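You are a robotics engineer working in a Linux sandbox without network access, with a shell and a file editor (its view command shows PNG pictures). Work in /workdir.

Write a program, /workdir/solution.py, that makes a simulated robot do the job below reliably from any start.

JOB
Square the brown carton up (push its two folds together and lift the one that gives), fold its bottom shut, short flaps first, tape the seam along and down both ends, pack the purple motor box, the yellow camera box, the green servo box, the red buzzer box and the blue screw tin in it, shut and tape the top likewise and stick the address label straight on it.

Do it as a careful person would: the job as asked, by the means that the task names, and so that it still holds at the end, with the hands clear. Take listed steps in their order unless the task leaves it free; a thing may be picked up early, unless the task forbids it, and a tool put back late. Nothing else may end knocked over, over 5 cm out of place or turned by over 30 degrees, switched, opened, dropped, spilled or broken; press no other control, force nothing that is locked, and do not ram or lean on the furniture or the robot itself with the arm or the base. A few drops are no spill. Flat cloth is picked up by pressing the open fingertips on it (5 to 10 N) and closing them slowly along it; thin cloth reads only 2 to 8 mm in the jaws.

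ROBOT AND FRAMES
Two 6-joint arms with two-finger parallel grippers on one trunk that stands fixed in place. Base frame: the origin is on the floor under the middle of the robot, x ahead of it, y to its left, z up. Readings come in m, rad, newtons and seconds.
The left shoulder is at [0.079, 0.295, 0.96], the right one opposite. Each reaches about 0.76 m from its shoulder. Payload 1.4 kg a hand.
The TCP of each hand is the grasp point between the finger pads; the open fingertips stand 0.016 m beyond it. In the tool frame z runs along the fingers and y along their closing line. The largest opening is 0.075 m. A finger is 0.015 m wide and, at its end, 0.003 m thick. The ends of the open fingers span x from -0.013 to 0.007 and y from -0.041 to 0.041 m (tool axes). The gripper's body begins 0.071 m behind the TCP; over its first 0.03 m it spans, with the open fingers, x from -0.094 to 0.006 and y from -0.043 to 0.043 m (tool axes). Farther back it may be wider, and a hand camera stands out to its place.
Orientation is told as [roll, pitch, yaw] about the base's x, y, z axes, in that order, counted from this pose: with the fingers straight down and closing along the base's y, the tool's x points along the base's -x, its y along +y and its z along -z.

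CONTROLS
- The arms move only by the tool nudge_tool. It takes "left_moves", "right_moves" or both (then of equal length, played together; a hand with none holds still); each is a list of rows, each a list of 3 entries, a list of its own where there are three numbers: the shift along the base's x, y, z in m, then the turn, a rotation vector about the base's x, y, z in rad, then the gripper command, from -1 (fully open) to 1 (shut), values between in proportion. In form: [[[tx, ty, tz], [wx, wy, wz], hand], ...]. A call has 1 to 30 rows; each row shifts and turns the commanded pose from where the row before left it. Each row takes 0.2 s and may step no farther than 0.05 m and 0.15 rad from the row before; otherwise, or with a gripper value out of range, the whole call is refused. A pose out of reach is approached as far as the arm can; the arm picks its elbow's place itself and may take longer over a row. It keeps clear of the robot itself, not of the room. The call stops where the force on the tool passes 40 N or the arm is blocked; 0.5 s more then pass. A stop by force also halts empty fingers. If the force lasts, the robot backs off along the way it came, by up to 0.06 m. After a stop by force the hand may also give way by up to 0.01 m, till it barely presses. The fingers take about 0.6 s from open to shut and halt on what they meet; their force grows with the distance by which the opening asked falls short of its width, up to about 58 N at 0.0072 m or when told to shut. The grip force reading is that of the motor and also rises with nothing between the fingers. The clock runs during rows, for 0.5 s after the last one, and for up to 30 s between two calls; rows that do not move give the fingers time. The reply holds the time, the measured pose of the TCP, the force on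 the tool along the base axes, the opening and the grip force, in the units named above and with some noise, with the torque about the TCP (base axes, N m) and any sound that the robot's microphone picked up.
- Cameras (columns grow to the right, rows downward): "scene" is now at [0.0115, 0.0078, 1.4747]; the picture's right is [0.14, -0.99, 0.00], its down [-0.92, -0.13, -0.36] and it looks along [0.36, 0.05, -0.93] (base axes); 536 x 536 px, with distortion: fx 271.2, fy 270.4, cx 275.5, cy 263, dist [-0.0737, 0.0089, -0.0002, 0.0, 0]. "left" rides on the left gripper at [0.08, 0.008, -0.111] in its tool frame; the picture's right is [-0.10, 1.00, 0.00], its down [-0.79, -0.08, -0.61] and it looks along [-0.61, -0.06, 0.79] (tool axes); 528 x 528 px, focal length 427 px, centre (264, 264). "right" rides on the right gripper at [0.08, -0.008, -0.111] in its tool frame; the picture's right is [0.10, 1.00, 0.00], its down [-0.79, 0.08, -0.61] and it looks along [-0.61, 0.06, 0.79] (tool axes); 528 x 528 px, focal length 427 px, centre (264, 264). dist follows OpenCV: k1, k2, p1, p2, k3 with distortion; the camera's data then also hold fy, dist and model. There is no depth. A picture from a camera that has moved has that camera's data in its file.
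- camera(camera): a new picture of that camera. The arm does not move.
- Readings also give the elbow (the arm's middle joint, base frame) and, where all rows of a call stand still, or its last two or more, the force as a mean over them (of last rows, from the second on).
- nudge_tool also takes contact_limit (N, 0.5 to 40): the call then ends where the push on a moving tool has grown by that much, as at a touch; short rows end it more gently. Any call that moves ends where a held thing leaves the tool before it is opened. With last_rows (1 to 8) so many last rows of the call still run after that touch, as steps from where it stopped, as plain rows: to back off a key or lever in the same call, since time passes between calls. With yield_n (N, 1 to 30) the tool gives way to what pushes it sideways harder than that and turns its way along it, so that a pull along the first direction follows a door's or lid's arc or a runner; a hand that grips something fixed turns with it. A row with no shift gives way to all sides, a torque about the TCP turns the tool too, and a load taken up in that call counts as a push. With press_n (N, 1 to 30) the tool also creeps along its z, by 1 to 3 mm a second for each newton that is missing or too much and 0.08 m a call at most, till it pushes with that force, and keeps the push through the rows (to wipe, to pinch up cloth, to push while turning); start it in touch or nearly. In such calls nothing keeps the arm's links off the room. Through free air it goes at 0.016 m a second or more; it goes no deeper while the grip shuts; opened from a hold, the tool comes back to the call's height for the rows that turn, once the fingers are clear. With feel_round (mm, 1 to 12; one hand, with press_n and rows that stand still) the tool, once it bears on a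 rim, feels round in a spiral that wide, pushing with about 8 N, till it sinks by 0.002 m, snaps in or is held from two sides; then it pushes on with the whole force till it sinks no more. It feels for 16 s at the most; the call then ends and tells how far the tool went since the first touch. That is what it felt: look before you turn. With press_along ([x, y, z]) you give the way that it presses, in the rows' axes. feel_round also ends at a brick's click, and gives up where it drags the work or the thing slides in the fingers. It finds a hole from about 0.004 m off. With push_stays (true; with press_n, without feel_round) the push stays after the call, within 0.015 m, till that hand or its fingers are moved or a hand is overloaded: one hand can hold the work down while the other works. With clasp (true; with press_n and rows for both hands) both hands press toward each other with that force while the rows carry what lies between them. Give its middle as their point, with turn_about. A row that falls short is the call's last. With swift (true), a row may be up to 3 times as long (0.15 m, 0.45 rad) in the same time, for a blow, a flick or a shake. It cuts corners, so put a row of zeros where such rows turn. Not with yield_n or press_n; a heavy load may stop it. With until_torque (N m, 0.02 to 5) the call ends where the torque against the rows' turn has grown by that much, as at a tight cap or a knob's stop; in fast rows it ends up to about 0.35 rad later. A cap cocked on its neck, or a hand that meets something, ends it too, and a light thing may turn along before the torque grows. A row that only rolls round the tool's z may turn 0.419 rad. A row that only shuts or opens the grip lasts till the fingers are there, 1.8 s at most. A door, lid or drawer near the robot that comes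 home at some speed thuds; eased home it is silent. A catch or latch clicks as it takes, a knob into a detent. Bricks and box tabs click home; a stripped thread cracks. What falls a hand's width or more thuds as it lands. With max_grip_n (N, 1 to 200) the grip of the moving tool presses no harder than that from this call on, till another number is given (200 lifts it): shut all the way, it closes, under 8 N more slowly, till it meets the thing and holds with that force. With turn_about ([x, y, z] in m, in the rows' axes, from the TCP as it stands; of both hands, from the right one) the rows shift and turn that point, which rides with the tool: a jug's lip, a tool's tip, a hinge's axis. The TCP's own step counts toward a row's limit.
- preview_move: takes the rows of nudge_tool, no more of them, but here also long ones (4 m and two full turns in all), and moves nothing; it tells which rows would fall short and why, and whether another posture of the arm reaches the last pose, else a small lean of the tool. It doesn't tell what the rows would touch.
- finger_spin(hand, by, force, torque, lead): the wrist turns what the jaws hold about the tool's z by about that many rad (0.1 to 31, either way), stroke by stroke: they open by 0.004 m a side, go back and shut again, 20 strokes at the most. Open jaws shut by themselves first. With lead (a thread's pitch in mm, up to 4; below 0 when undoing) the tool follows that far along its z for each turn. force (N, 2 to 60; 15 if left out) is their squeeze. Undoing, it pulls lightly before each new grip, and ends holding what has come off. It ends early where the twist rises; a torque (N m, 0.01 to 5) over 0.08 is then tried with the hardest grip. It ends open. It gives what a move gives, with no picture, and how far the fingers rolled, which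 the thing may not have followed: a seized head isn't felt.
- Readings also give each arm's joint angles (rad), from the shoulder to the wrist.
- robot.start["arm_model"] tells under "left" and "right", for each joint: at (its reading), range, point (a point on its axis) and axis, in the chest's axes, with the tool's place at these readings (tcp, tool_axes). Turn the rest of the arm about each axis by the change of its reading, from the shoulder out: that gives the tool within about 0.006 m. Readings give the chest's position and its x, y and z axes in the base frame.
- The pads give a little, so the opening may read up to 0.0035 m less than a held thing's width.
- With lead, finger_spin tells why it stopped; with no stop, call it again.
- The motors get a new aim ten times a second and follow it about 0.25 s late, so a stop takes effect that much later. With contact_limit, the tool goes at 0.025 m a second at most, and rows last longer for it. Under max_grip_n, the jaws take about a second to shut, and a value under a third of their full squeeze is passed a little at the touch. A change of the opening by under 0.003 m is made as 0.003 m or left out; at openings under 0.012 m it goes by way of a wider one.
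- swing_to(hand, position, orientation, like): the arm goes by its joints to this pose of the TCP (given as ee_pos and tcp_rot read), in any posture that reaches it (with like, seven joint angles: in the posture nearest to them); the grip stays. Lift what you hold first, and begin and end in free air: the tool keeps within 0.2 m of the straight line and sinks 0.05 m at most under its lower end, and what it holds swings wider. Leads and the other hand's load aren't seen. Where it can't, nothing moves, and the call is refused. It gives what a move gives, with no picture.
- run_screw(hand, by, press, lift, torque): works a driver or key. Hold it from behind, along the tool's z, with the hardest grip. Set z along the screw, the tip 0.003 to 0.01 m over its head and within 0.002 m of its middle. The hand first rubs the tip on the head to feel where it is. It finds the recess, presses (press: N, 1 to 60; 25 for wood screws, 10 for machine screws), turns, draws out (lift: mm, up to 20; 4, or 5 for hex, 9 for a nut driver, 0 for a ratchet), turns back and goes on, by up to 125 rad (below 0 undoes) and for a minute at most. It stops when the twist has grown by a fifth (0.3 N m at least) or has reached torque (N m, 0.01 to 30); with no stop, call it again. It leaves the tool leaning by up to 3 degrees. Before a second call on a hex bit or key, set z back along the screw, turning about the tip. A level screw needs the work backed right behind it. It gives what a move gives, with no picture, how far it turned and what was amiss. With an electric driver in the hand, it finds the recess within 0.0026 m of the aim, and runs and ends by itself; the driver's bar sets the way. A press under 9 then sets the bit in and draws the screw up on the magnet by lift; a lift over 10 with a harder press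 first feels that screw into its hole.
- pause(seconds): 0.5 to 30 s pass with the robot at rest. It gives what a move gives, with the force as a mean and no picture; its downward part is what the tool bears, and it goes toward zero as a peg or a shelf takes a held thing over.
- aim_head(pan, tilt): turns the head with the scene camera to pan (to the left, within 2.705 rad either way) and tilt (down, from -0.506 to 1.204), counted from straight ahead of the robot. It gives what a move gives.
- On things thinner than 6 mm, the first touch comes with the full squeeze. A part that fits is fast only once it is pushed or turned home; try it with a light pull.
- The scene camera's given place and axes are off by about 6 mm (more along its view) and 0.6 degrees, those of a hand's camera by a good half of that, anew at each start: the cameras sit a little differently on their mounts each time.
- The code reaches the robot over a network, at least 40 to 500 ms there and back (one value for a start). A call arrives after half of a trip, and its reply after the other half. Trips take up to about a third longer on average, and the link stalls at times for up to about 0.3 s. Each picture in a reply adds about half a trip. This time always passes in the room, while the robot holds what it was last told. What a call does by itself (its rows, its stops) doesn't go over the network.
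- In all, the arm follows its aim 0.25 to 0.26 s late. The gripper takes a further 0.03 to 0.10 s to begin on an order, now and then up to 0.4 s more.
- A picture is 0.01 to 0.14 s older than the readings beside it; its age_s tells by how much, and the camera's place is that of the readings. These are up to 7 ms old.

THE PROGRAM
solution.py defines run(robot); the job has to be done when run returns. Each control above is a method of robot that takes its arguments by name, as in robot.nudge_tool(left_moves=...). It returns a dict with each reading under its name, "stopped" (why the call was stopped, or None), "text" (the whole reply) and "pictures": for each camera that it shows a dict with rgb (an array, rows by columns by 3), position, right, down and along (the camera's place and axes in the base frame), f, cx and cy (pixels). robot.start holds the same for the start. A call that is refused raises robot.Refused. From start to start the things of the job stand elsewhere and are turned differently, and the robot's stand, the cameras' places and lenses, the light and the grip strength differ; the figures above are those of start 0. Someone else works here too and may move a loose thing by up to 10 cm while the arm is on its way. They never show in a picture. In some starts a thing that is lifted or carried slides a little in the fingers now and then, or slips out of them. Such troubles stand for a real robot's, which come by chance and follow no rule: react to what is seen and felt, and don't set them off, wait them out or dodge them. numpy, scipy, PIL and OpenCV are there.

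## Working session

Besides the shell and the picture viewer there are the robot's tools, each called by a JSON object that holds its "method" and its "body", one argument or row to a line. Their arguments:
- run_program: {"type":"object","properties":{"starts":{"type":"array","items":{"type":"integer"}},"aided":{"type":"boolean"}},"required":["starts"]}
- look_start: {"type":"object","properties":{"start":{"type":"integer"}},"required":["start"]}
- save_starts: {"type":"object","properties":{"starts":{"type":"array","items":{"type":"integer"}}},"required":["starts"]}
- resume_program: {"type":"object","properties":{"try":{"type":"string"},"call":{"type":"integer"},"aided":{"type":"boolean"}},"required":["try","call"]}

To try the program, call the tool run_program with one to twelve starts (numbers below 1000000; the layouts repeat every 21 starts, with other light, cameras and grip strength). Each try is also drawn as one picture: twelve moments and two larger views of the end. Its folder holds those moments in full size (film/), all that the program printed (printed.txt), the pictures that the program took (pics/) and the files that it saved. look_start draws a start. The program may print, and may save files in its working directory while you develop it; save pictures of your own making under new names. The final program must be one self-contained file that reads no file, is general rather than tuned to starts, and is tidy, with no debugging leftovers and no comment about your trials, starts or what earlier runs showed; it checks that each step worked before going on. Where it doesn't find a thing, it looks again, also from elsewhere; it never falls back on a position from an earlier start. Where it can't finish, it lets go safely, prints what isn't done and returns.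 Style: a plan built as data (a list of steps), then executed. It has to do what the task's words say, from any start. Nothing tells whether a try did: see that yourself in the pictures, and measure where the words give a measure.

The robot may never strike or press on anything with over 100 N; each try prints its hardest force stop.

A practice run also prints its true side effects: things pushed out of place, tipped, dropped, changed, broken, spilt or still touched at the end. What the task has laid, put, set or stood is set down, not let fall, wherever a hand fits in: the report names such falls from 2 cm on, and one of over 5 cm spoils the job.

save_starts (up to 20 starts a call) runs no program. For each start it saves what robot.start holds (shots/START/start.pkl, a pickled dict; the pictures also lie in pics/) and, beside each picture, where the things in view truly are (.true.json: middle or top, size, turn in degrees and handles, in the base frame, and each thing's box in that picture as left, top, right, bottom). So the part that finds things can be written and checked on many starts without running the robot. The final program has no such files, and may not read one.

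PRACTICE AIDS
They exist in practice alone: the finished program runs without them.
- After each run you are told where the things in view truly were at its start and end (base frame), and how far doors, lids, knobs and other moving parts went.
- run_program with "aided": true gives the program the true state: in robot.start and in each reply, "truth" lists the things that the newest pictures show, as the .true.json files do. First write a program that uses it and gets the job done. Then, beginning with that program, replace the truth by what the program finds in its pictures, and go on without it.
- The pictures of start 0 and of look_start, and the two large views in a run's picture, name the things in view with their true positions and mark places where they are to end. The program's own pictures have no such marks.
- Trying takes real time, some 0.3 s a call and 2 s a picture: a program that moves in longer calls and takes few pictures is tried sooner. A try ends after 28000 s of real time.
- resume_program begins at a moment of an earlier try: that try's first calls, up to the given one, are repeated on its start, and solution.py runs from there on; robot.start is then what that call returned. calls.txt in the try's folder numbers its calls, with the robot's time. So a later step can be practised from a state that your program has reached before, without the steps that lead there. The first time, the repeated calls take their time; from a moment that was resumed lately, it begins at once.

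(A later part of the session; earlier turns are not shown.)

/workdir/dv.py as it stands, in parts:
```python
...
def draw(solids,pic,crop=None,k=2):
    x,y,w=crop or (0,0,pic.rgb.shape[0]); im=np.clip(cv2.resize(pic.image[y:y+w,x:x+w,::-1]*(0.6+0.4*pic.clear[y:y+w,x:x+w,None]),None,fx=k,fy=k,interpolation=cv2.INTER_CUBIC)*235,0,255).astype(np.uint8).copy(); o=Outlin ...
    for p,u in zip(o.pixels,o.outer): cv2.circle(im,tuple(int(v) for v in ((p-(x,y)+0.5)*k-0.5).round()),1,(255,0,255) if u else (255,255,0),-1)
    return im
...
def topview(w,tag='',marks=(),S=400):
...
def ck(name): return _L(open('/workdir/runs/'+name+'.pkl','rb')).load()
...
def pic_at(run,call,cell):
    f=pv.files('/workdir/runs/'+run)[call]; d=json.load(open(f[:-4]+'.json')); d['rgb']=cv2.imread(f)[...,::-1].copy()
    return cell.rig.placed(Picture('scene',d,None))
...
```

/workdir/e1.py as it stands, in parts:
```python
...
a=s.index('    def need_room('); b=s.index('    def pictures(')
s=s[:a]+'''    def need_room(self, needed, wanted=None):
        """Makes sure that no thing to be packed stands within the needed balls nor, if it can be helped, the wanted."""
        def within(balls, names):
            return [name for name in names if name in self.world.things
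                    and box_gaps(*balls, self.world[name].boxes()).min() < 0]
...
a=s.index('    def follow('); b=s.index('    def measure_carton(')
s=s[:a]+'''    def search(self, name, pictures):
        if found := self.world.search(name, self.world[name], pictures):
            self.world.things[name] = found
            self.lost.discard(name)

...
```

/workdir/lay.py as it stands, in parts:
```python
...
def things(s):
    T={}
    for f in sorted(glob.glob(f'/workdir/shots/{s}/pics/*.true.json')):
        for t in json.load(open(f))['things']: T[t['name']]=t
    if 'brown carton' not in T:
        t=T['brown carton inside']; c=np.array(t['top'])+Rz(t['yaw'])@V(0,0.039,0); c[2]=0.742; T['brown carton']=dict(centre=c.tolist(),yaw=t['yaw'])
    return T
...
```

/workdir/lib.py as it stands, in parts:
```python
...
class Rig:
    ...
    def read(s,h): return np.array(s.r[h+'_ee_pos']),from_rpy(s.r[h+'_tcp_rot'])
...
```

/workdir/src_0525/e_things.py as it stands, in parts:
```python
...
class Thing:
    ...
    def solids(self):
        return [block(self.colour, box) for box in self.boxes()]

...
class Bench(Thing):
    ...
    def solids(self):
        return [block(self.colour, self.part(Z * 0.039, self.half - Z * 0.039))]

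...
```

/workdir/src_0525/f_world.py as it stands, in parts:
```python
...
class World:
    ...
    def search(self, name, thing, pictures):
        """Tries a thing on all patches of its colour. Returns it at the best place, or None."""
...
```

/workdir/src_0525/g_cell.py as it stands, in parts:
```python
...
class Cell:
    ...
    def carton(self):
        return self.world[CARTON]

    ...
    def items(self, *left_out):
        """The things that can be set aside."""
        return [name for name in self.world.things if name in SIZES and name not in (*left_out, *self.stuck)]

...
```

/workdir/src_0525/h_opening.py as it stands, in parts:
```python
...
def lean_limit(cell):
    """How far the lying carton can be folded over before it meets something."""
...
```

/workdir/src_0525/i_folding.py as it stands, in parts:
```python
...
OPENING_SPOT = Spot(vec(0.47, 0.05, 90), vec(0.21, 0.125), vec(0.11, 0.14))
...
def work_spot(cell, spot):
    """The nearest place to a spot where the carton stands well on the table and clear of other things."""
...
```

```bash
cd /workdir; sed -n 140,182p runs/096_start54/log.txt | cut -c1-200; cat src/c_rig.py; python pv.py 096_start54 3 440 51 81 95 125 139 48; cat pv.py
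```

```text
140 294 3 lift_fold:1594/hold_flap_down:1570 lF[-2  2  3] o0.0 423.8,125.7,1.7  
141 294 1 lift_fold:1594/hold_flap_down:1570 lF[-1  0 -3] o0.0 428.7,124.2,5.7  
142 295 1 lift_fold:1594/hold_flap_down:1570 lF[-1  0 -3] o0.0 431.5,123.7,7.6  
143 296 1 lift_fold:1594/hold_flap_down:1570 lF[-3  1  2] o0.0 436.2,123.8,9.5  
144 297 1 lift_fold:1594/hold_flap_down:1570 lF[-2  1  2] o0.0 436.3,120.8,7.0  
145 299 6 lift_fold:1594/hold_flap_down:1572 lF[-3  2  2] o0.0 442.3,120.3,2.5  
146 302 11 lift_fold:1594/hold_flap_down:1573 lF[0 0 2] o0.0 435.2,121.3,-2.8  
147 304 4 lift_fold:1594/hold_flap_down:1568 lF[ 1 -1 -2] o0.0 435.1,122.0,5.3  
148 305 2 lift_fold:1594/hold_flap_down:1570 lF[ 3 -2 -3] o0.0 423.9,127.2,3.1  
149 306 1 lift_fold:1594/hold_flap_down:1570 lF[ 1  0 -3] o0.0 428.9,124.5,9.3  
150 306 1 lift_fold:1594/hold_flap_down:1570 lF[-1  1 -2] o0.0 430.6,123.0,10.3  
151 307 1 lift_fold:1594/hold_flap_down:1570 lF[-3  2  2] o0.0 435.3,123.1,10.3  
152 308 1 lift_fold:1594/hold_flap_down:1570 lF[-3  1  3] o0.0 437.0,122.9,8.5  
153 310 6 lift_fold:1594/hold_flap_down:1572 lF[-3  2  3] o0.0 442.4,120.9,1.5  
154 313 11 lift_fold:1594/hold_flap_down:1573 lF[ 3 -2  4] o0.0 440.4,119.6,0.0  
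155 314 4 lift_fold:1594/hold_flap_down:1568 lF[ 0  0 -3] o0.0 436.3,123.0,4.3  
156 316 2 lift_fold:1594/hold_flap_down:1570 lF[ 4  0 -3] o0.0 424.9,127.2,4.5  
157 316 1 lift_fold:1594/hold_flap_down:1570 lF[ 2  0 -4] o0.0 426.3,125.3,9.6  
158 317 1 lift_fold:1594/hold_flap_down:1570 lF[-3  1  2] o0.0 432.1,123.5,12.4  
159 318 1 lift_fold:1594/hold_flap_down:1570 lF[-2  1  2] o0.0 434.6,122.0,11.9  
160 319 1 lift_fold:1594/hold_flap_down:1570 lF[-3  1  2] o0.0 438.1,122.4,9.7  
161 321 6 lift_fold:1594/hold_flap_down:1572 lF[-4  2  3] o0.0 441.7,121.7,1.6  
162 324 11 lift_fold:1594/hold_flap_down:1573 lF[ 2 -1  4] o0.0 439.8,120.7,0.1  
163 326 4 lift_fold:1596/follow:546 rF[ 0 -1  2] o0.0 426.5,-156.1,14.3  
164 327 2 lift_fold:1596/follow:546 rF[-2 -1  2] o0.0 426.4,-151.3,0.9  
165 328 3 square_up:1709/lift_fold:1600 rF[-6 -6  6] o0.0 432.2,-133.7,0.4  
166 329 3 square_up:1709/lift_fold:1600 rF[ 3 -2 -4] o0.0 432.9,-133.5,14.5  
167 331 3 square_up:1709/lift_fold:1600 rF[ 3 -6 -3] o0.0 433.5,-130.2,30.8  
168 332 3 square_up:1709/lift_fold:1600 rF[ -4 -13  -1] o0.0 435.4,-123.5,50.9  
169 0 left square_up:1709/lift_fold:1603   
170 334 3 square_up:1709/lift_fold:1600 rF[-2 -7 -1] o0.0 441.4,-106.1,73.4  
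171 335 3 square_up:1709/lift_fold:1600 rF[ 0 -3 -4] o0.0 452.7,-82.9,97.3  
172 336 3 square_up:1709/lift_fold:1600 rF[-2 -3 -2] o0.0 460.1,-62.9,113.0  
173 337 2 square_up:1709/lift_fold:1602 rF[-6 -3  0] o0.0 467.9,-43.9,123.8  
174 339 3 square_up:1709/lift_fold:1602 rF[-7 -4  0] o0.0 477.2,-21.2,135.2  
175 340 2 square_up:1709/lift_fold:1602 rF[-6 -6  0] o0.0 485.0,-0.3,137.5  
176 352 pause square_up:1709/lift_fold:1605   
177 356 16 square_up:1709/lift_fold:1610 rF[ 4  0 -1] o0.0 433.2,-148.8,108.2  
178 358 6 square_up:1709/lift_fold:1611 lF[ 3 -1 -4] o0.0 426.2,123.2,38.8  
179 364 22 park:1297/travel_both:1288 lF[ 0  0 -2] o0.0 344.0,419.1,291.6 rF[-1  0 -2] o0.0 344.3,-422.1,292.0  
180 0 scene square_up:1704/look:1351   
181 372 11 pick:2065/travel:1277 rF[-6  0  0] o50.0 434.9,-233.9,64.9  
182 0 right pick:2066/confirm:1375   

# ---------------------------------------------------------------------------------------------------------------------
# The robot: moves and pictures in the calibrated frame
# ---------------------------------------------------------------------------------------------------------------------

class Rig:
    """Sends moves to the robot and keeps track of what each hand was last told."""

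    def __init__(self, robot):
        self.robot, self.reply, self.sounds = robot, dict(robot.start), []
        self.arms = {hand: Arm(hand) for hand in SIDE}
        self.head_mount = np.zeros(6)
        self.width = {hand: self.opening(hand) for hand in SIDE}
        self.aim, self.order, self.eye, self.fresh = {}, {}, {}, {}
        for hand in SIDE:
            self.take_over(hand)
            (p, R), camera = self.read_pose(hand), Picture(hand, robot.start['pictures'][hand], None)
            self.eye[hand] = (camera.p - p) @ R, R.T @ camera.R

    def call(self, control, **arguments):
        reply = getattr(self.robot, control)(**arguments)
        self.reply.update(reply)
        if control != 'camera':
            self.fresh.clear()
        self.sounds += [str(value) for key, value in reply.items() if 'heard' in key]
        return reply

    def opening(self, hand):
        return self.reply[hand + '_opening']

    def read_joints(self, hand):
        return np.delete(self.reply[hand + '_joint angles'], 2)

    def read_pose(self, hand):
        turn = Rotation.from_euler('xyz', self.reply[hand + '_tcp_rot']).as_matrix()
        return np.array(self.reply[hand + '_ee_pos']), turn @ DOWN

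    def joints(self, hand):
        return self.read_joints(hand) + self.arms[hand].slack(self.read_joints(hand))

    def pose(self, hand):
        return self.arms[hand].true_pose(self.read_pose(hand), self.read_joints(hand))

    def place_of(self, hand, spot=TIP):
        p, R = self.pose(hand)
        return p + R @ spot

    def take_over(self, hand):
        """After a stop the command of either hand is where that hand stands."""
        self.aim[hand], self.order[hand] = self.pose(hand), self.read_pose(hand)

    def off_course(self, hand):
        """Whether a free, empty hand rests farther from its order than the joints' friction accounts for."""
        (p, R), (p0, R0) = self.read_pose(hand), self.order[hand]
        return norm(p - p0) > 0.01 or norm(unspin(R @ R0.T)) > 0.05

    def renew_aim(self, hand):
        """After a change to the arm's model the same order means another aim."""
        self.aim[hand] = self.arms[hand].true_pose(self.order[hand], self.read_joints(hand))

    def picture(self, name):
        """A camera's picture; it is taken anew once the robot has moved."""
        if name not in self.fresh:
            self.fresh[name] = self.call('camera', camera=name)['pictures'][name]
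        picture = self.placed(Picture(name, self.fresh[name], None if name == 'scene' else self.read_joints(name)))
        for hand, arm in self.arms.items():
            arm.hide_in(picture, self.joints(hand), self.opening(hand))
        return picture

    def placed(self, picture, noise=0.0):
        """Gives a picture the true place of its camera."""
        (p, R), mount = picture.reading, self.head_mount
        if picture.name != 'scene':
            arm = self.arms[picture.name]
            (p, R), mount = arm.true_pose((p, R), picture.joints, noise), arm.mount
        picture.p, picture.R = p + R @ mount[:3], R @ spin(mount[3:])
        return picture

    def track(self, ways, step, turn):
        """Cuts the hands' lists of waypoints into equally many short steps."""
        now = {hand: self.aim[hand] + (self.width[hand],) for hand in ways}
        track = {hand: [] for hand in ways}
        for i in range(max(map(len, ways.values()))):
            legs = {}
            for hand, way in ways.items():
                goal, (p, R, width) = way[min(i, len(way) - 1)], now[hand]
                require(np.isfinite(goal[0]).all(), 'a pose is out of reach')
                legs[hand] = goal[0] - p, unspin(goal[1] @ R.T), goal[2] if len(goal) > 2 else width
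            count = int(max(max(norm(d) / step, norm(w) / turn) for d, w, _ in legs.values()) - 1e-6) + 1
            for hand, (d, w, width) in legs.items():
                for _ in range(count):
                    now[hand] = now[hand][0] + d / count, spin(w / count) @ now[hand][1], width
                    track[hand].append(now[hand])
        return track

    def move(self, ways, step=0.035, turn=0.12, hold=0, **options):
        """Moves one or both hands along straight lines through waypoints. Returns why it stopped short, if it did."""
        track = self.track({hand: way if isinstance(way, list) else [way] for hand, way in ways.items()}, step, turn)
        rows, orders = {hand: [] for hand in ways}, {hand: [] for hand in ways}
        for hand, arm in ((hand, self.arms[hand]) for hand in ways):
            track[hand] += track[hand][-1:] * hold
            last, order = self.aim[hand], self.order[hand]
            for goal in track[hand]:
                new = order
                if norm(goal[0] - last[0]) + np.abs(goal[1] - last[1]).max() > 1e-7:
                    q = arm.joints(*goal[:2])
                    new = arm.reading_for(goal, q if np.isfinite(q).all() else self.joints(hand))
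                rows[hand].append([(new[0] - order[0]).tolist(), unspin(new[1] @ order[1].T).round(9).tolist(),
                                   float(np.clip(1 - 2 * goal[2] / OPEN, -1, 1))])
                orders[hand].append(new)
                last, order = goal, new
        count = len(next(iter(rows.values())))
        for first in range(0, count, 30):
            end = min(first + 30, count)
            reply = self.call('nudge_tool', **{hand + '_moves': rows[hand][first:end] for hand in ways}, **options)
            short = any('out of reach' in key for key in reply)
            for hand in ways:
                self.aim[hand], self.width[hand] = track[hand][end - 1][:2], track[hand][end - 1][2]
                self.order[hand] = orders[hand][end - 1]
            if reply['stopped'] or short:
                for hand in SIDE if reply['stopped'] else ways:
                    self.take_over(hand)
                return reply['stopped'] or 'cut short, out of reach'
        return None

    def go(self, ways, **options):
        stopped = self.move(ways, **options)
        require(not stopped, f'a move was {stopped}')

    def nudge(self, hand, shift, **options):
        return self.move({hand: shifted(self.aim[hand], shift)}, **options)

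    def jaws(self, hand, width, **options):
        self.move({hand: self.aim[hand] + (width,)}, hold=3, **options)
        return self.opening(hand)


class Servo:
    """Moves hands in short calls and learns from each by how much the soft joints leave them behind."""

    def __init__(self, rig, limit=0.025):
        self.rig, self.limit = rig, limit
        self.lead = {hand: np.zeros(3) for hand in SIDE}
        self.miss = {hand: np.zeros(3) for hand in SIDE}

    def go(self, goals, step=0.008, **options):
        stopped = self.rig.move({hand: shifted(goal, self.lead[hand]) for hand, goal in goals.items()}, step, **options)
        require(not stopped or 'left the tool' in stopped, f'a move was {stopped}')
        for hand, goal in goals.items():
            self.miss[hand] = self.rig.pose(hand)[0] - goal[0]
            self.lead[hand] = np.clip(self.lead[hand] - 0.8 * self.miss[hand] * (not stopped), -self.limit, self.limit)

    def follow(self, hand, way, step=0.015):
        for pose in way:
            self.go({hand: pose}, step)

    def press(self, ways, forces, spot=TIP, step=0.01, **options):
        """Moves along waypoints while the world pushes a spot of each hand with a force, which sets the depth."""
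        self.rig.go({hand: [self.rig.arms[hand].pressing(shifted(pose, self.lead[hand]), forces[hand], spot)
                            for pose in way] for hand, way in ways.items()}, step=step, **options)
        for hand, way in ways.items():
            miss, normal = self.rig.pose(hand)[0] - way[-1][0], unit(forces[hand])
            self.miss[hand] = miss - normal * (miss @ normal)
            self.lead[hand] = np.clip(self.lead[hand] - 0.6 * self.miss[hand], -self.limit, self.limit)

    def worst(self):
        return max(norm(miss) for miss in self.miss.values())

"""pv.py [run] cols size call[:x,y,w] ... : montage of the pictures taken at these calls"""
import sys,glob,cv2,numpy as np,os
def files(d):
    C=[int(l.split()[0]) for l in open(d+'/log.txt') if l.split()[2] in('scene','left','right')]
    F=sorted([f for f in glob.glob(d+'/pics/*.png') if not os.path.basename(f).startswith('000_')],key=lambda f:int(os.path.basename(f).split('_')[0]))
    return dict(zip(C[::-1],F[::-1]))
if __name__=='__main__':
    a=sys.argv[1:]; d=sorted(glob.glob('/workdir/runs/*'))[-1]
    if '_' in a[0]: d='/workdir/runs/'+a.pop(0)
    cols,size=int(a[0]),int(a[1]); M=files(d); I=[]
    for t in a[2:]:
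        c,*r=t.split(':'); im=cv2.imread(M[int(c)])
        if r: x,y,w=map(int,r[0].split(',')); im=im[y:y+w,x:x+w]
        im=cv2.resize(im,(size,size),interpolation=cv2.INTER_CUBIC); cv2.putText(im,c,(4,18),0,0.6,(255,255,255),2); I.append(im)
    I+=[I[0]*0]*(-len(I)%cols); cv2.imwrite('/workdir/v/a.png',np.vstack([np.hstack(I[i:i+cols]) for i in range(0,len(I),cols)]))
```

View /workdir/v/a.png

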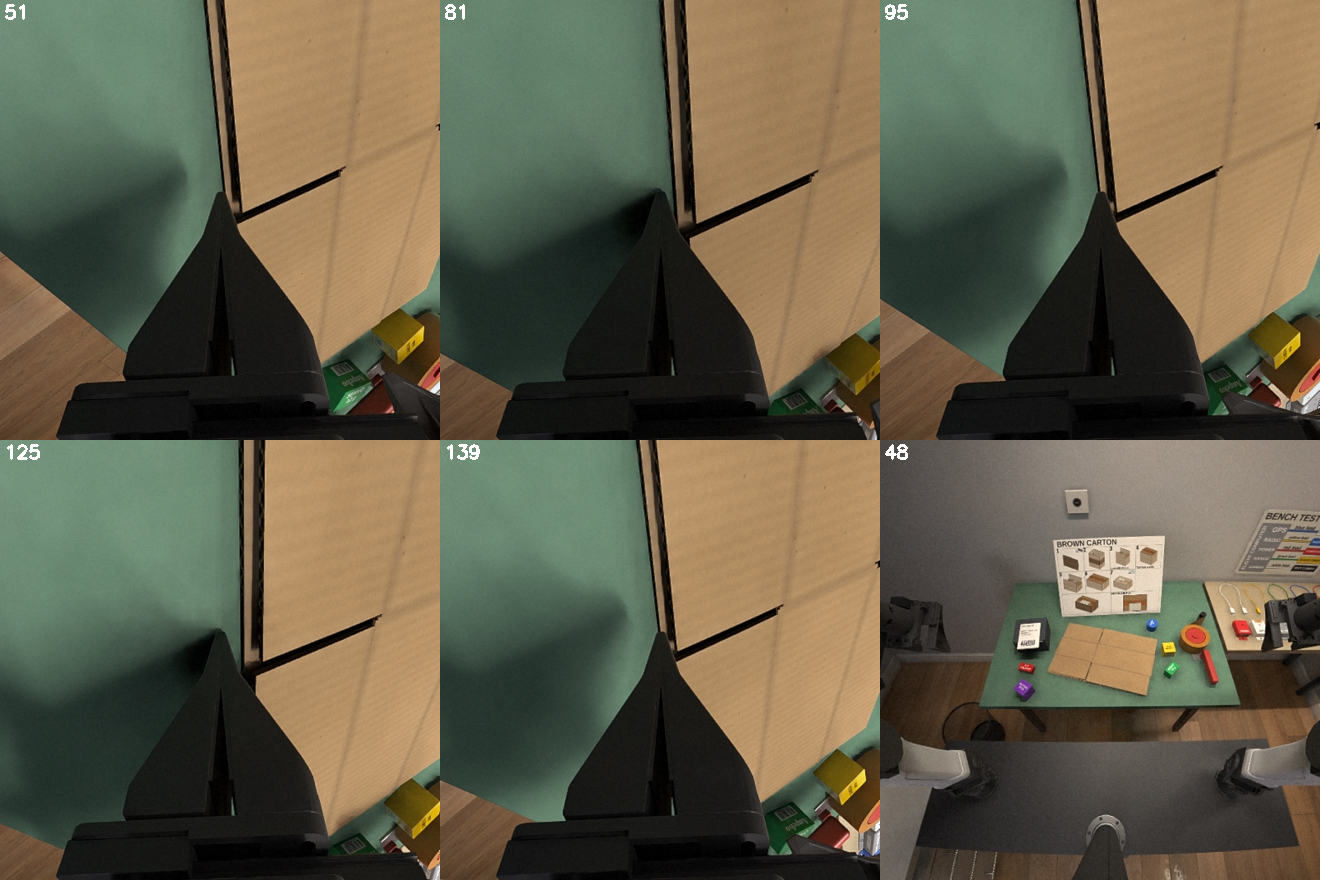

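```bash
cd /workdir; cat > t53.py <<'E'
import glob,re
for d in sorted(glob.glob('runs/09[0-6]_*'))+[]:
    try: L=open(d+'/log.txt').read().split('\n')
    except: continue
    sees=[(int(l.split()[1]),l) for l in open(d+'/printed.txt') if l.startswith('   see')]
    seq=[];prev=None
    for i,l in enumerate(L):
        if 'hold_flap_down' in l:
            ln=int(re.search(r'hold_flap_down:(\d+)',l).group(1)); p=[float(v) for v in l.split()[-1].split(',')] if ',' in l.split()[-1] else None
            seq.append((int(l.split()[0]),int(l.split()[2]),ln,p,re.search(r'\[.*?\]',l).group(0)))
        elif seq:
            mx=max(s[2] for s in seq); out=[]
            for j,s in enumerate(seq):
                if s[2]==mx and s[3]: a=seq[j-1][3]; e=seq[j-2][3]; out.append(f"edge z{e[2]:.1f} down z{a[2]:.1f} press dx{s[3][0]-a[0]:.0f} z{s[3][2]:.1f}")
            nx=[x for n,x in sees if n>seq[-1][0]]; pv=[x for n,x in sees if n<seq[0][0]]
            g=lambda x:(re.search(r'LW(\d+)',x) or [0,'-'])[1]
            print(d[5:],seq[0][0],'from',g(pv[-1]) if pv else '?','to',g(nx[0]) if nx else '?','|',' | '.join(out)); seq=[]
E
python t53.py
```

```text
090_start1 53 from 2 to 52 | edge z9.4 down z2.9 press dx-1 z1.2
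090_start1 113 from 47 to 81 | edge z12.5 down z2.9 press dx-1 z1.2
091_start1 115 from 47 to 92 | edge z11.4 down z3.0 press dx-1 z1.1
093_start13 279 from - to - | edge z9.2 down z7.9 press dx-0 z6.1
093_start13 306 from - to - | edge z8.8 down z7.6 press dx-0 z5.7
093_start13 333 from - to ? | edge z9.8 down z8.4 press dx0 z6.5
093_start14 53 from 2 to 2 | edge z9.3 down z7.5 press dx-9 z-1.6
093_start14 80 from 2 to 39 | edge z8.4 down z2.0 press dx-1 z1.0
093_start16 69 from - to - | edge z8.4 down z2.5 press dx-3 z-0.3
093_start16 115 from 76 to - | edge z11.1 down z2.7 press dx-2 z-0.5
093_start9 52 from 2 to 50 | edge z8.7 down z3.5 press dx-1 z0.4
093_start9 121 from 44 to 92 | edge z11.4 down z3.2 press dx-1 z1.1
094_start11 55 from - to 78 | edge z5.9 down z4.7 press dx-0 z1.7
094_start11 88 from 78 to 92 | edge z9.5 down z6.0 press dx-2 z1.7
094_start13 204 from 2 to 45 | edge z7.3 down z5.4 press dx0 z3.3
094_start13 265 from - to - | edge z10.7 down z4.8 press dx-1 z2.8
094_start14 49 from 2 to 40 | edge z7.6 down z3.4 press dx-1 z0.9
094_start14 143 from 35 to 92 | edge z10.0 down z4.1 press dx-1 z1.6
094_start4 46 from 2 to 2 | edge z7.1 down z3.3 press dx-0 z0.5
094_start4 68 from 2 to 2 | edge z7.4 down z3.3 press dx-2 z0.4
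095_start21 52 from 2 to 2 | edge z6.4 down z2.7 press dx-2 z1.2
095_start21 71 from 2 to 2 | edge z7.3 down z3.8 press dx-3 z1.6
095_start21 106 from 2 to 48 | edge z7.9 down z4.4 press dx-2 z1.8
095_start21 193 from 45 to 91 | edge z13.9 down z3.3 press dx-2 z1.6
095_start25 78 from 2 to 2 | edge z6.5 down z2.2 press dx-2 z0.8
095_start25 97 from 2 to 2 | edge z9.7 down z7.3 press dx-10 z-1.9 | edge z9.6 down z1.6 press dx-4 z-2.3 | edge z12.2 down z0.5 press dx-4 z-1.9
095_start25 132 from 2 to - | edge z10.0 down z9.4 press dx-6 z7.8 | edge z7.2 down z6.5 press dx-12 z-1.6 | edge z8.8 down z4.5 press dx-10 z-1.6
095_start25 183 from - to - | edge z21.4 down z16.5 press dx-9 z9.9 | edge z19.7 down z16.8 press dx-9 z9.4 | edge z18.2 down z17.7 press dx-10 z9.8
095_start25 220 from - to - | edge z20.1 down z15.7 press dx-9 z9.9 | edge z18.8 down z16.4 press dx-7 z9.9 | edge z18.7 down z18.6 press dx-10 z9.8
095_start25 257 from - to 2 | edge z20.9 down z16.4 press dx-9 z9.7 | edge z21.6 down z19.4 press dx-8 z10.1 | edge z19.2 down z19.3 press dx-11 z10.1
095_start25 294 from 2 to 2 | edge z23.6 down z17.7 press dx-9 z10.3 | edge z21.3 down z19.7 press dx-12 z10.2 | edge z20.9 down z20.0 press dx-12 z10.3
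095_start25 331 from 2 to 2 | edge z24.3 down z20.3 press dx-12 z10.4 | edge z24.1 down z20.1 press dx-11 z10.8 | edge z22.7 down z22.5 press dx-13 z10.8
095_start33 65 from - to 39 | edge z7.9 down z1.9 press dx-2 z0.3 | edge z7.7 down z2.1 press dx-2 z0.2 | edge z10.7 down z1.9 press dx-0 z-0.1
095_start33 131 from 26 to 41 | edge z12.8 down z1.9 press dx-1 z0.4
095_start40 113 from - to - | edge z6.6 down z3.2 press dx-0 z0.9
095_start40 154 from - to 92 | edge z11.5 down z2.6 press dx-1 z0.5
096_start23 65 from 2 to 49 | edge z7.9 down z2.6 press dx-2 z0.5
096_start23 145 from - to 93 | edge z10.8 down z3.1 press dx-1 z0.3
096_start29 65 from - to 50 | edge z6.8 down z3.8 press dx-1 z2.0
096_start29 126 from - to 92 | edge z10.4 down z4.3 press dx-1 z1.6
096_start46 83 from 2 to 51 | edge z6.1 down z3.0 press dx-2 z1.1
096_start46 161 from 44 to 92 | edge z11.2 down z3.1 press dx-1 z0.9
096_start54 52 from - to - | edge z7.3 down z1.3 press dx-1 z-0.2 | edge z7.2 down z1.4 press dx-2 z-0.2 | edge z9.8 down z6.4 press dx-0 z4.6
096_start54 96 from - to - | edge z8.2 down z2.2 press dx-3 z-0.3 | edge z8.5 down z6.7 press dx-12 z-3.2 | edge z11.2 down z0.1 press dx-4 z-3.0
096_start54 140 from - to 40 | edge z7.0 down z2.5 press dx-7 z-2.8 | edge z8.5 down z1.5 press dx-2 z0.0 | edge z9.7 down z1.6 press dx-2 z0.1
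```

```bash
cd /workdir; cat src/b_arms.py | sed -n 1,140p
```

```text
# ---------------------------------------------------------------------------------------------------------------------
# The arms: kinematics with their errors, a ball model for clearances, and routes
# ---------------------------------------------------------------------------------------------------------------------

DOWN = np.diag([-1.0, 1.0, -1.0])
FLANGE = np.array([[0, 0, 1.0], [0, 1, 0], [-1, 0, 0]])
JOINT_LOW = vec(-2.583, -1.536, 0.035, -1.536, 0.035, -2.059)
JOINT_HIGH = vec(3.019, 2.059, 3.054, 1.536, 3.107, 2.059)
JOINT_LEVER = vec(0.45, 0.4, 0.35, 0.25, 0.2, 0.12)
JOINT_GIVE = 1 / vec(400, 700, 340, 11, 11.5, 12)       # rad per N m that a joint trails its command
JOINT_SAG = vec(0, 0.75, 0.6, 7, 6, 0) / 1000           # rad per N m that the readings do not show
JOINT_PLAY = vec(0, 0, 0, 2.2, 2.2, 0) / 1000
UPPER_ARM, FOREARM, FOREARM_BEND = 0.264, np.hypot(0.245, 0.06), np.arctan2(0.06, 0.245)
LINK_WEIGHTS = 9.81 * vec(1.2, 0.9, 0.4, 0.4, 0.7)
OPEN = 0.075
TIP = vec(-0.003, 0, 0.016)                             # the middle of the fingers' end
CORNER = vec(0.006, 0, 0.016)                           # its corner on the camera's side


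def hand_balls(opening):
    """Rows of (x, y, z, radius) in the tool frame."""
    balls = []
    profile = ((0.012, -0.009, 0.003), (0, -0.018, 0.005), (-0.015, -0.032, 0.007), (-0.03, -0.046, 0.008),
               (-0.045, -0.062, 0.009), (-0.062, -0.083, 0.011))
    for side, (z, back, r) in itertools.product((-1, 1), profile):
        for x in np.linspace(back, 0.006 - r, 2 + int(-back / 0.025)):
            balls.append((x, side * (opening / 2 + 0.9 * r), z, r + 0.001))
    balls += [(x, y, -0.086, 0.016) for x in (-0.079, -0.044, -0.009) for y in (-0.028, 0, 0.028)]
    balls += [(-0.044, 0, z, 0.031) for z in (-0.12, -0.15, -0.18)]
    balls += [(x, 0, -0.128, 0.007) for x in (0, 0.02, 0.04, 0.06)]
    balls += [(x, y, z, 0.017) for x, z in ((0.08, -0.128), (0.096, -0.116)) for y in (-0.01, 0.01)]
    return np.array(balls)


class Arm:
    """One arm. Its errors are: shift and turn of its foot, joint offsets, extra sag, and its camera's mount."""

    USUAL_ERRORS = np.r_[4, 1, -2, 0, -8, np.zeros(19)] / 1000
    ERROR_SPREAD = vec(10, 3, 3, 4, 8, 4, 10, 10, 10, 35, 25, 40, 0.01, 0.5, 1, 2, 3, 0.01, 2, 2, 5, 5, 5, 5) / 1000

    def __init__(self, name):
        self.name, self.side = name, SIDE[name]
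        self.home = vec(0.06, 0.3 * self.side, 0.96)
        self.payload = (0.0, np.zeros(3))               # weight in N and its place in the tool frame
        self.set_errors(np.zeros(24))

    def set_errors(self, errors):
        self.errors = errors
        self.foot, self.stand = self.home + errors[:3], spin(errors[3:6])
        self.offsets, self.sag, self.mount = errors[6:12], JOINT_SAG + errors[12:18], errors[18:]

    def joints(self, p, R):
        """Joint angles for a pose; NaN where it is out of reach."""
        p, R = (p - self.foot) @ self.stand, self.stand.T @ R
        wrist = p - 0.1663 * R[..., 2] - 0.044 * R[..., 0]
        azimuth = np.arctan2(wrist[..., 1], wrist[..., 0])
        M = axial(2, -azimuth) @ R @ FLANGE.T
        pitch, roll = np.arctan2(-M[..., 2, 0], M[..., 0, 0]), np.arctan2(-M[..., 1, 2], M[..., 1, 1])
        yaw = np.arcsin(np.clip(M[..., 1, 0], -1, 1))
        r = norm(wrist[..., :2]) - 0.02 - 0.074 * np.cos(pitch)
        z = wrist[..., 2] + 0.074 * np.sin(pitch)
        c = (r * r + z * z - UPPER_ARM ** 2 - FOREARM ** 2) / (2 * UPPER_ARM * FOREARM)
        bend = np.arccos(np.where(np.abs(c) <= 1, c, np.nan))
        lift = np.arctan2(r, z) - np.arctan2(FOREARM * np.sin(bend), UPPER_ARM + FOREARM * np.cos(bend))
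        elbow = bend + FOREARM_BEND
        return np.stack([-self.side * azimuth, lift, elbow, pitch - lift - elbow + np.pi / 2,
                         np.pi / 2 + self.side * yaw, -self.side * roll], -1)

    def chain(self, q):
        """A point on each joint axis, the axes, and the tool's pose."""
        s = self.side
        R1 = self.stand @ axial(2, -s * q[..., 0])
        R2 = R1 @ axial(1, q[..., 1])
        R3 = R2 @ axial(1, q[..., 2] - np.pi / 2)
        R4 = R3 @ axial(1, q[..., 3])
        R6 = R4 @ axial(2, s * (q[..., 4] - np.pi / 2)) @ axial(0, -s * q[..., 5])
        shoulder = self.foot + 0.02 * R1[..., 0]
        elbow = shoulder + UPPER_ARM * R2[..., 2]
        wrist = elbow + R3 @ vec(0.245, 0, 0.06)
        knuckle = wrist + 0.074 * R4[..., 0]
        points = np.stack([0 * shoulder + self.foot, shoulder, elbow, wrist, knuckle, knuckle], -2)
        axes = np.stack([-s * R1[..., 2], R1[..., 1], R1[..., 1], R1[..., 1], s * R4[..., 2], -s * R6[..., 0]], -2)
        return points, axes, knuckle + R6 @ vec(0.1663, 0, -0.044), R6 @ FLANGE

    def pose(self, q):
        return self.chain(q)[2:]

    @staticmethod
    def margin(q):
        """How far (rad) a posture is from the nearest joint limit or from the stretched elbow."""
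        room = np.minimum(np.minimum(q - JOINT_LOW, JOINT_HIGH - q).min(-1), q[..., 2] - FOREARM_BEND - 0.2)
        return np.nan_to_num(room, nan=-9.0)

    def reach(self, pose):
        return self.margin(self.joints(*pose[:2]))

    def torques(self, q, spot, force):
        """Joint torques from a force on a spot of the tool."""
        points, axes, p, R = self.chain(q)
        return (np.cross(p + R @ spot - points, force) * axes).sum(-1)

    def slack(self, q):
        """True joint angles minus their readings."""
        points, axes, p, R = self.chain(q)
        places = np.array([points[1:3].mean(0), points[2:4].mean(0), points[3], points[4],
                           p + R @ vec(-0.044, 0, -0.12), p + R @ self.payload[1]])
        weights = times(np.r_[LINK_WEIGHTS, self.payload[0]], -Z)
        moments = np.cross(places - points[:, None], weights)
        load = (np.einsum('jlk,jk->jl', moments, axes) * np.triu(np.ones((6, 6)), -1)).sum(1)
        return self.offsets + self.sag * load + JOINT_PLAY * np.tanh(load / 0.05)

    def carried(self, pose, q, change):
        """Where a pose that rides with the tool goes when the joints change."""
        (p0, R0), (p1, R1) = self.pose(q), self.pose(q + change)
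        D = R1 @ R0.T
        return p1 + D @ (pose[0] - p0), D @ pose[1]

    def true_pose(self, reading, q, noise=0.0):
        placed = self.foot + self.stand @ (reading[0] - self.home), self.stand @ reading[1]
        return self.carried(placed, q, self.slack(q) + noise)

    def reading_for(self, pose, q):
        p, R = self.carried(pose, q, -self.slack(q))
        return self.home + (p - self.foot) @ self.stand, self.stand.T @ R

    def pressing(self, pose, force, spot=TIP):
        """The command under which the tool rests at a pose while the world pushes a spot of it with a force."""
        q = self.joints(*pose[:2])
        require(np.isfinite(q).all(), 'a pose is out of reach')
        return self.pose(q - JOINT_GIVE * self.torques(q, spot, force)) + tuple(pose[2:])

    def balls(self, q, hand):
        """Centres and radii of balls that cover the arm and the given balls of the hand."""
        points, axes, p, R = self.chain(q)
        shoulder, elbow, wrist, knuckle = (points[..., i, :] for i in range(1, 5))
        crook = elbow + 0.052 * (wrist - elbow) + 0.212 * np.cross(wrist - elbow, axes[..., 2, :])
        arm = [shoulder + (elbow - shoulder) * u for u in (0.4, 0.7, 1)]
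        arm += [crook + (wrist - crook) * u for u in np.linspace(0, 1, 5)]
        arm += [knuckle, knuckle + 0.055 * self.side * axes[..., 4, :]]
```

```bash
cd /workdir; cat > t54.py <<'E'
from dv import *
cell,n,T=ck('096_start54/fail')
print(cell.carton.place,cell.carton.skew,lean_limit(cell),cell.stuck,{k:v.place for k,v in cell.world.things.items()}, work_spot(cell,OPENING_SPOT))
pic=pic_at('096_start54',212,cell)
a=topview(cell.world,'54',S=800); b=draw([s for k,t in cell.world.things.items() for s in t.solids()],pic,(70,100,400),2)
cv2.imwrite('v/a.png',np.hstack([cv2.resize(a,(880,528)),cv2.resize(b[:600],(704,528))]))
E
python t54.py; grep -n "SPOT\b.*=\|def work_spot" -A0 src/*.py; sed -n '/^def work_spot/,/^def /p' src/i_folding.py
```

```text
[ 0.5492  0.0956 69.8319] 38.18146390014598 90 {'blue screw tin'} {'table': array([ 0.62  , -0.0125, -0.1725]), 'board': array([ 0.7193, -0.0245,  3.0468]), 'brown carton': array([ 0.5492,  0.0956, 69.8319]), 'tape gun': array([  0.5265,  -0.3483, 362.5451]), 'label feeder': array([  0.5516,   0.2804, 184.5942]), 'purple motor box': array([ 0.3583,  0.2762, 52.2018]), 'blue screw tin': array([  0.6439,  -0.1868, 267.9989]), 'red buzzer box': array([ 0.448 ,  0.2881, 75.2372]), 'green servo box': array([ 0.3569, -0.2872, 90.3219]), 'yellow camera box': array([ 0.4465, -0.2885, 90.8688])} [ 0.47 -0.01 90.  ]
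src/i_folding.py:9:OPENING_SPOT = Spot(vec(0.47, 0.05, 90), vec(0.21, 0.125), vec(0.11, 0.14))
src/i_folding.py:10:SHORT_FLAP_SPOT = Spot(vec(0.45, 0.03, 90), vec(0.135, 0.1))
src/i_folding.py:11:TAPING_SPOT = Spot(vec(0.45, 0.0, 158), vec(0.15, 0.11))
src/i_folding.py:12:PACKING_SPOT = Spot(vec(0.44, 0.03, 90), vec(0.17, 0.1))
--
src/i_folding.py:15:def work_spot(cell, spot):
def work_spot(cell, spot):
    """The nearest place to a spot where the carton stands well on the table and clear of other things."""
    shifts = grid(np.arange(-0.05, 0.1, 0.01), np.arange(-0.08, 0.09, 0.01), [0]).T
    middles, R = level(spot.place, TABLE + 0.04) + shifts, yawed(spot.place[2])
    area = middles[:, None] + grid(*(np.linspace(-h, h, 9) for h in spot.half), [0]).T @ R.T
    corners = middles[:, None] + grid(*((-h, h) for h in spot.foot), [0]).T @ R.T
    cost = norm(shifts) + 5 * np.maximum(-0.004 - cell.world[BENCH].room(corners).min(1), 0)
    for name, thing in cell.world.things.items():
        if name not in (BENCH, CARTON):
            overlap = np.maximum(0.01 - box_gaps(area - 0.02 * Z * (name in SIZES), 0, thing.boxes()).min(1), 0)
            cost += overlap * (1.5 if name in SIZES else 10)
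    return level(middles[cost.argmin()], spot.place[2])


def drag(cell, goal):
```

View /workdir/v/a.png

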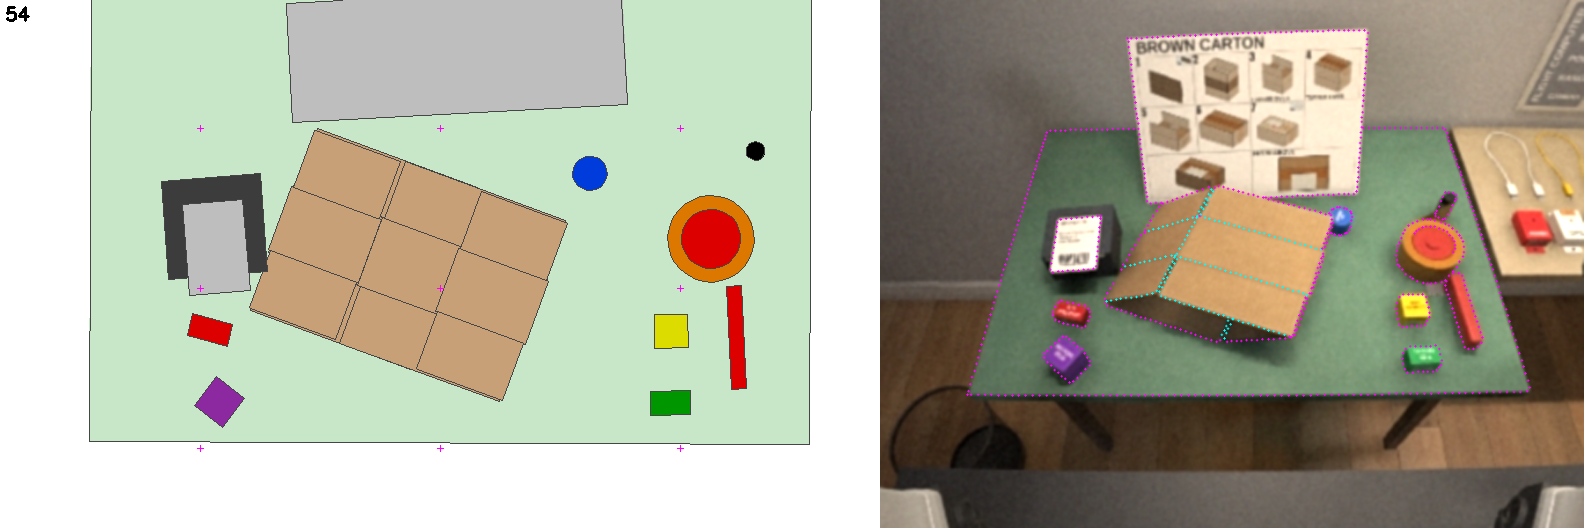

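```bash
cd /workdir; grep -l slide_flat runs/*/log.txt; grep -l push_carton runs/*/log.txt; sed -n '/^def tool/,/^def /p;/^def leaning/,/^def /p;/^def at(/,/^def /p;/^def options/,/^def /p' src/a_geometry.py
```

```text
runs/094_start13/log.txt
runs/095_start25/log.txt
runs/095_start40/log.txt
runs/096_start46/log.txt
runs/090_start1/log.txt
runs/093_start13/log.txt
runs/093_start14/log.txt
runs/093_start16/log.txt
runs/093_start9/log.txt
runs/094_start13/log.txt
runs/094_start14/log.txt
runs/094_start4/log.txt
runs/095_start21/log.txt
runs/095_start33/log.txt
runs/095_start40/log.txt
runs/096_start23/log.txt
runs/096_start29/log.txt
runs/096_start46/log.txt
def tool(z, x):
    """Tool axes with the fingers along z and the camera side towards x."""
    z, x = np.broadcast_arrays(unit(z), x)
    x = unit(x - times((x * z).sum(-1), z))
    return np.stack([x, np.cross(z, x), z], -1)


def leaning(direction, degrees):
def leaning(direction, degrees):
    """Downwards, tipped towards a level direction."""
    return times(tan(degrees), direction) - Z


def at(point, R, spot):
def at(point, R, spot):
    """The pose that brings a spot of the tool to a point."""
    return point - apply(R, spot), R


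def shifted(pose, shift):
def options(*ranges):
    """The same as columns, to be broadcast against the waypoints of a move."""
    return grid(*ranges)[..., None]


def joined(*ball_sets):
```

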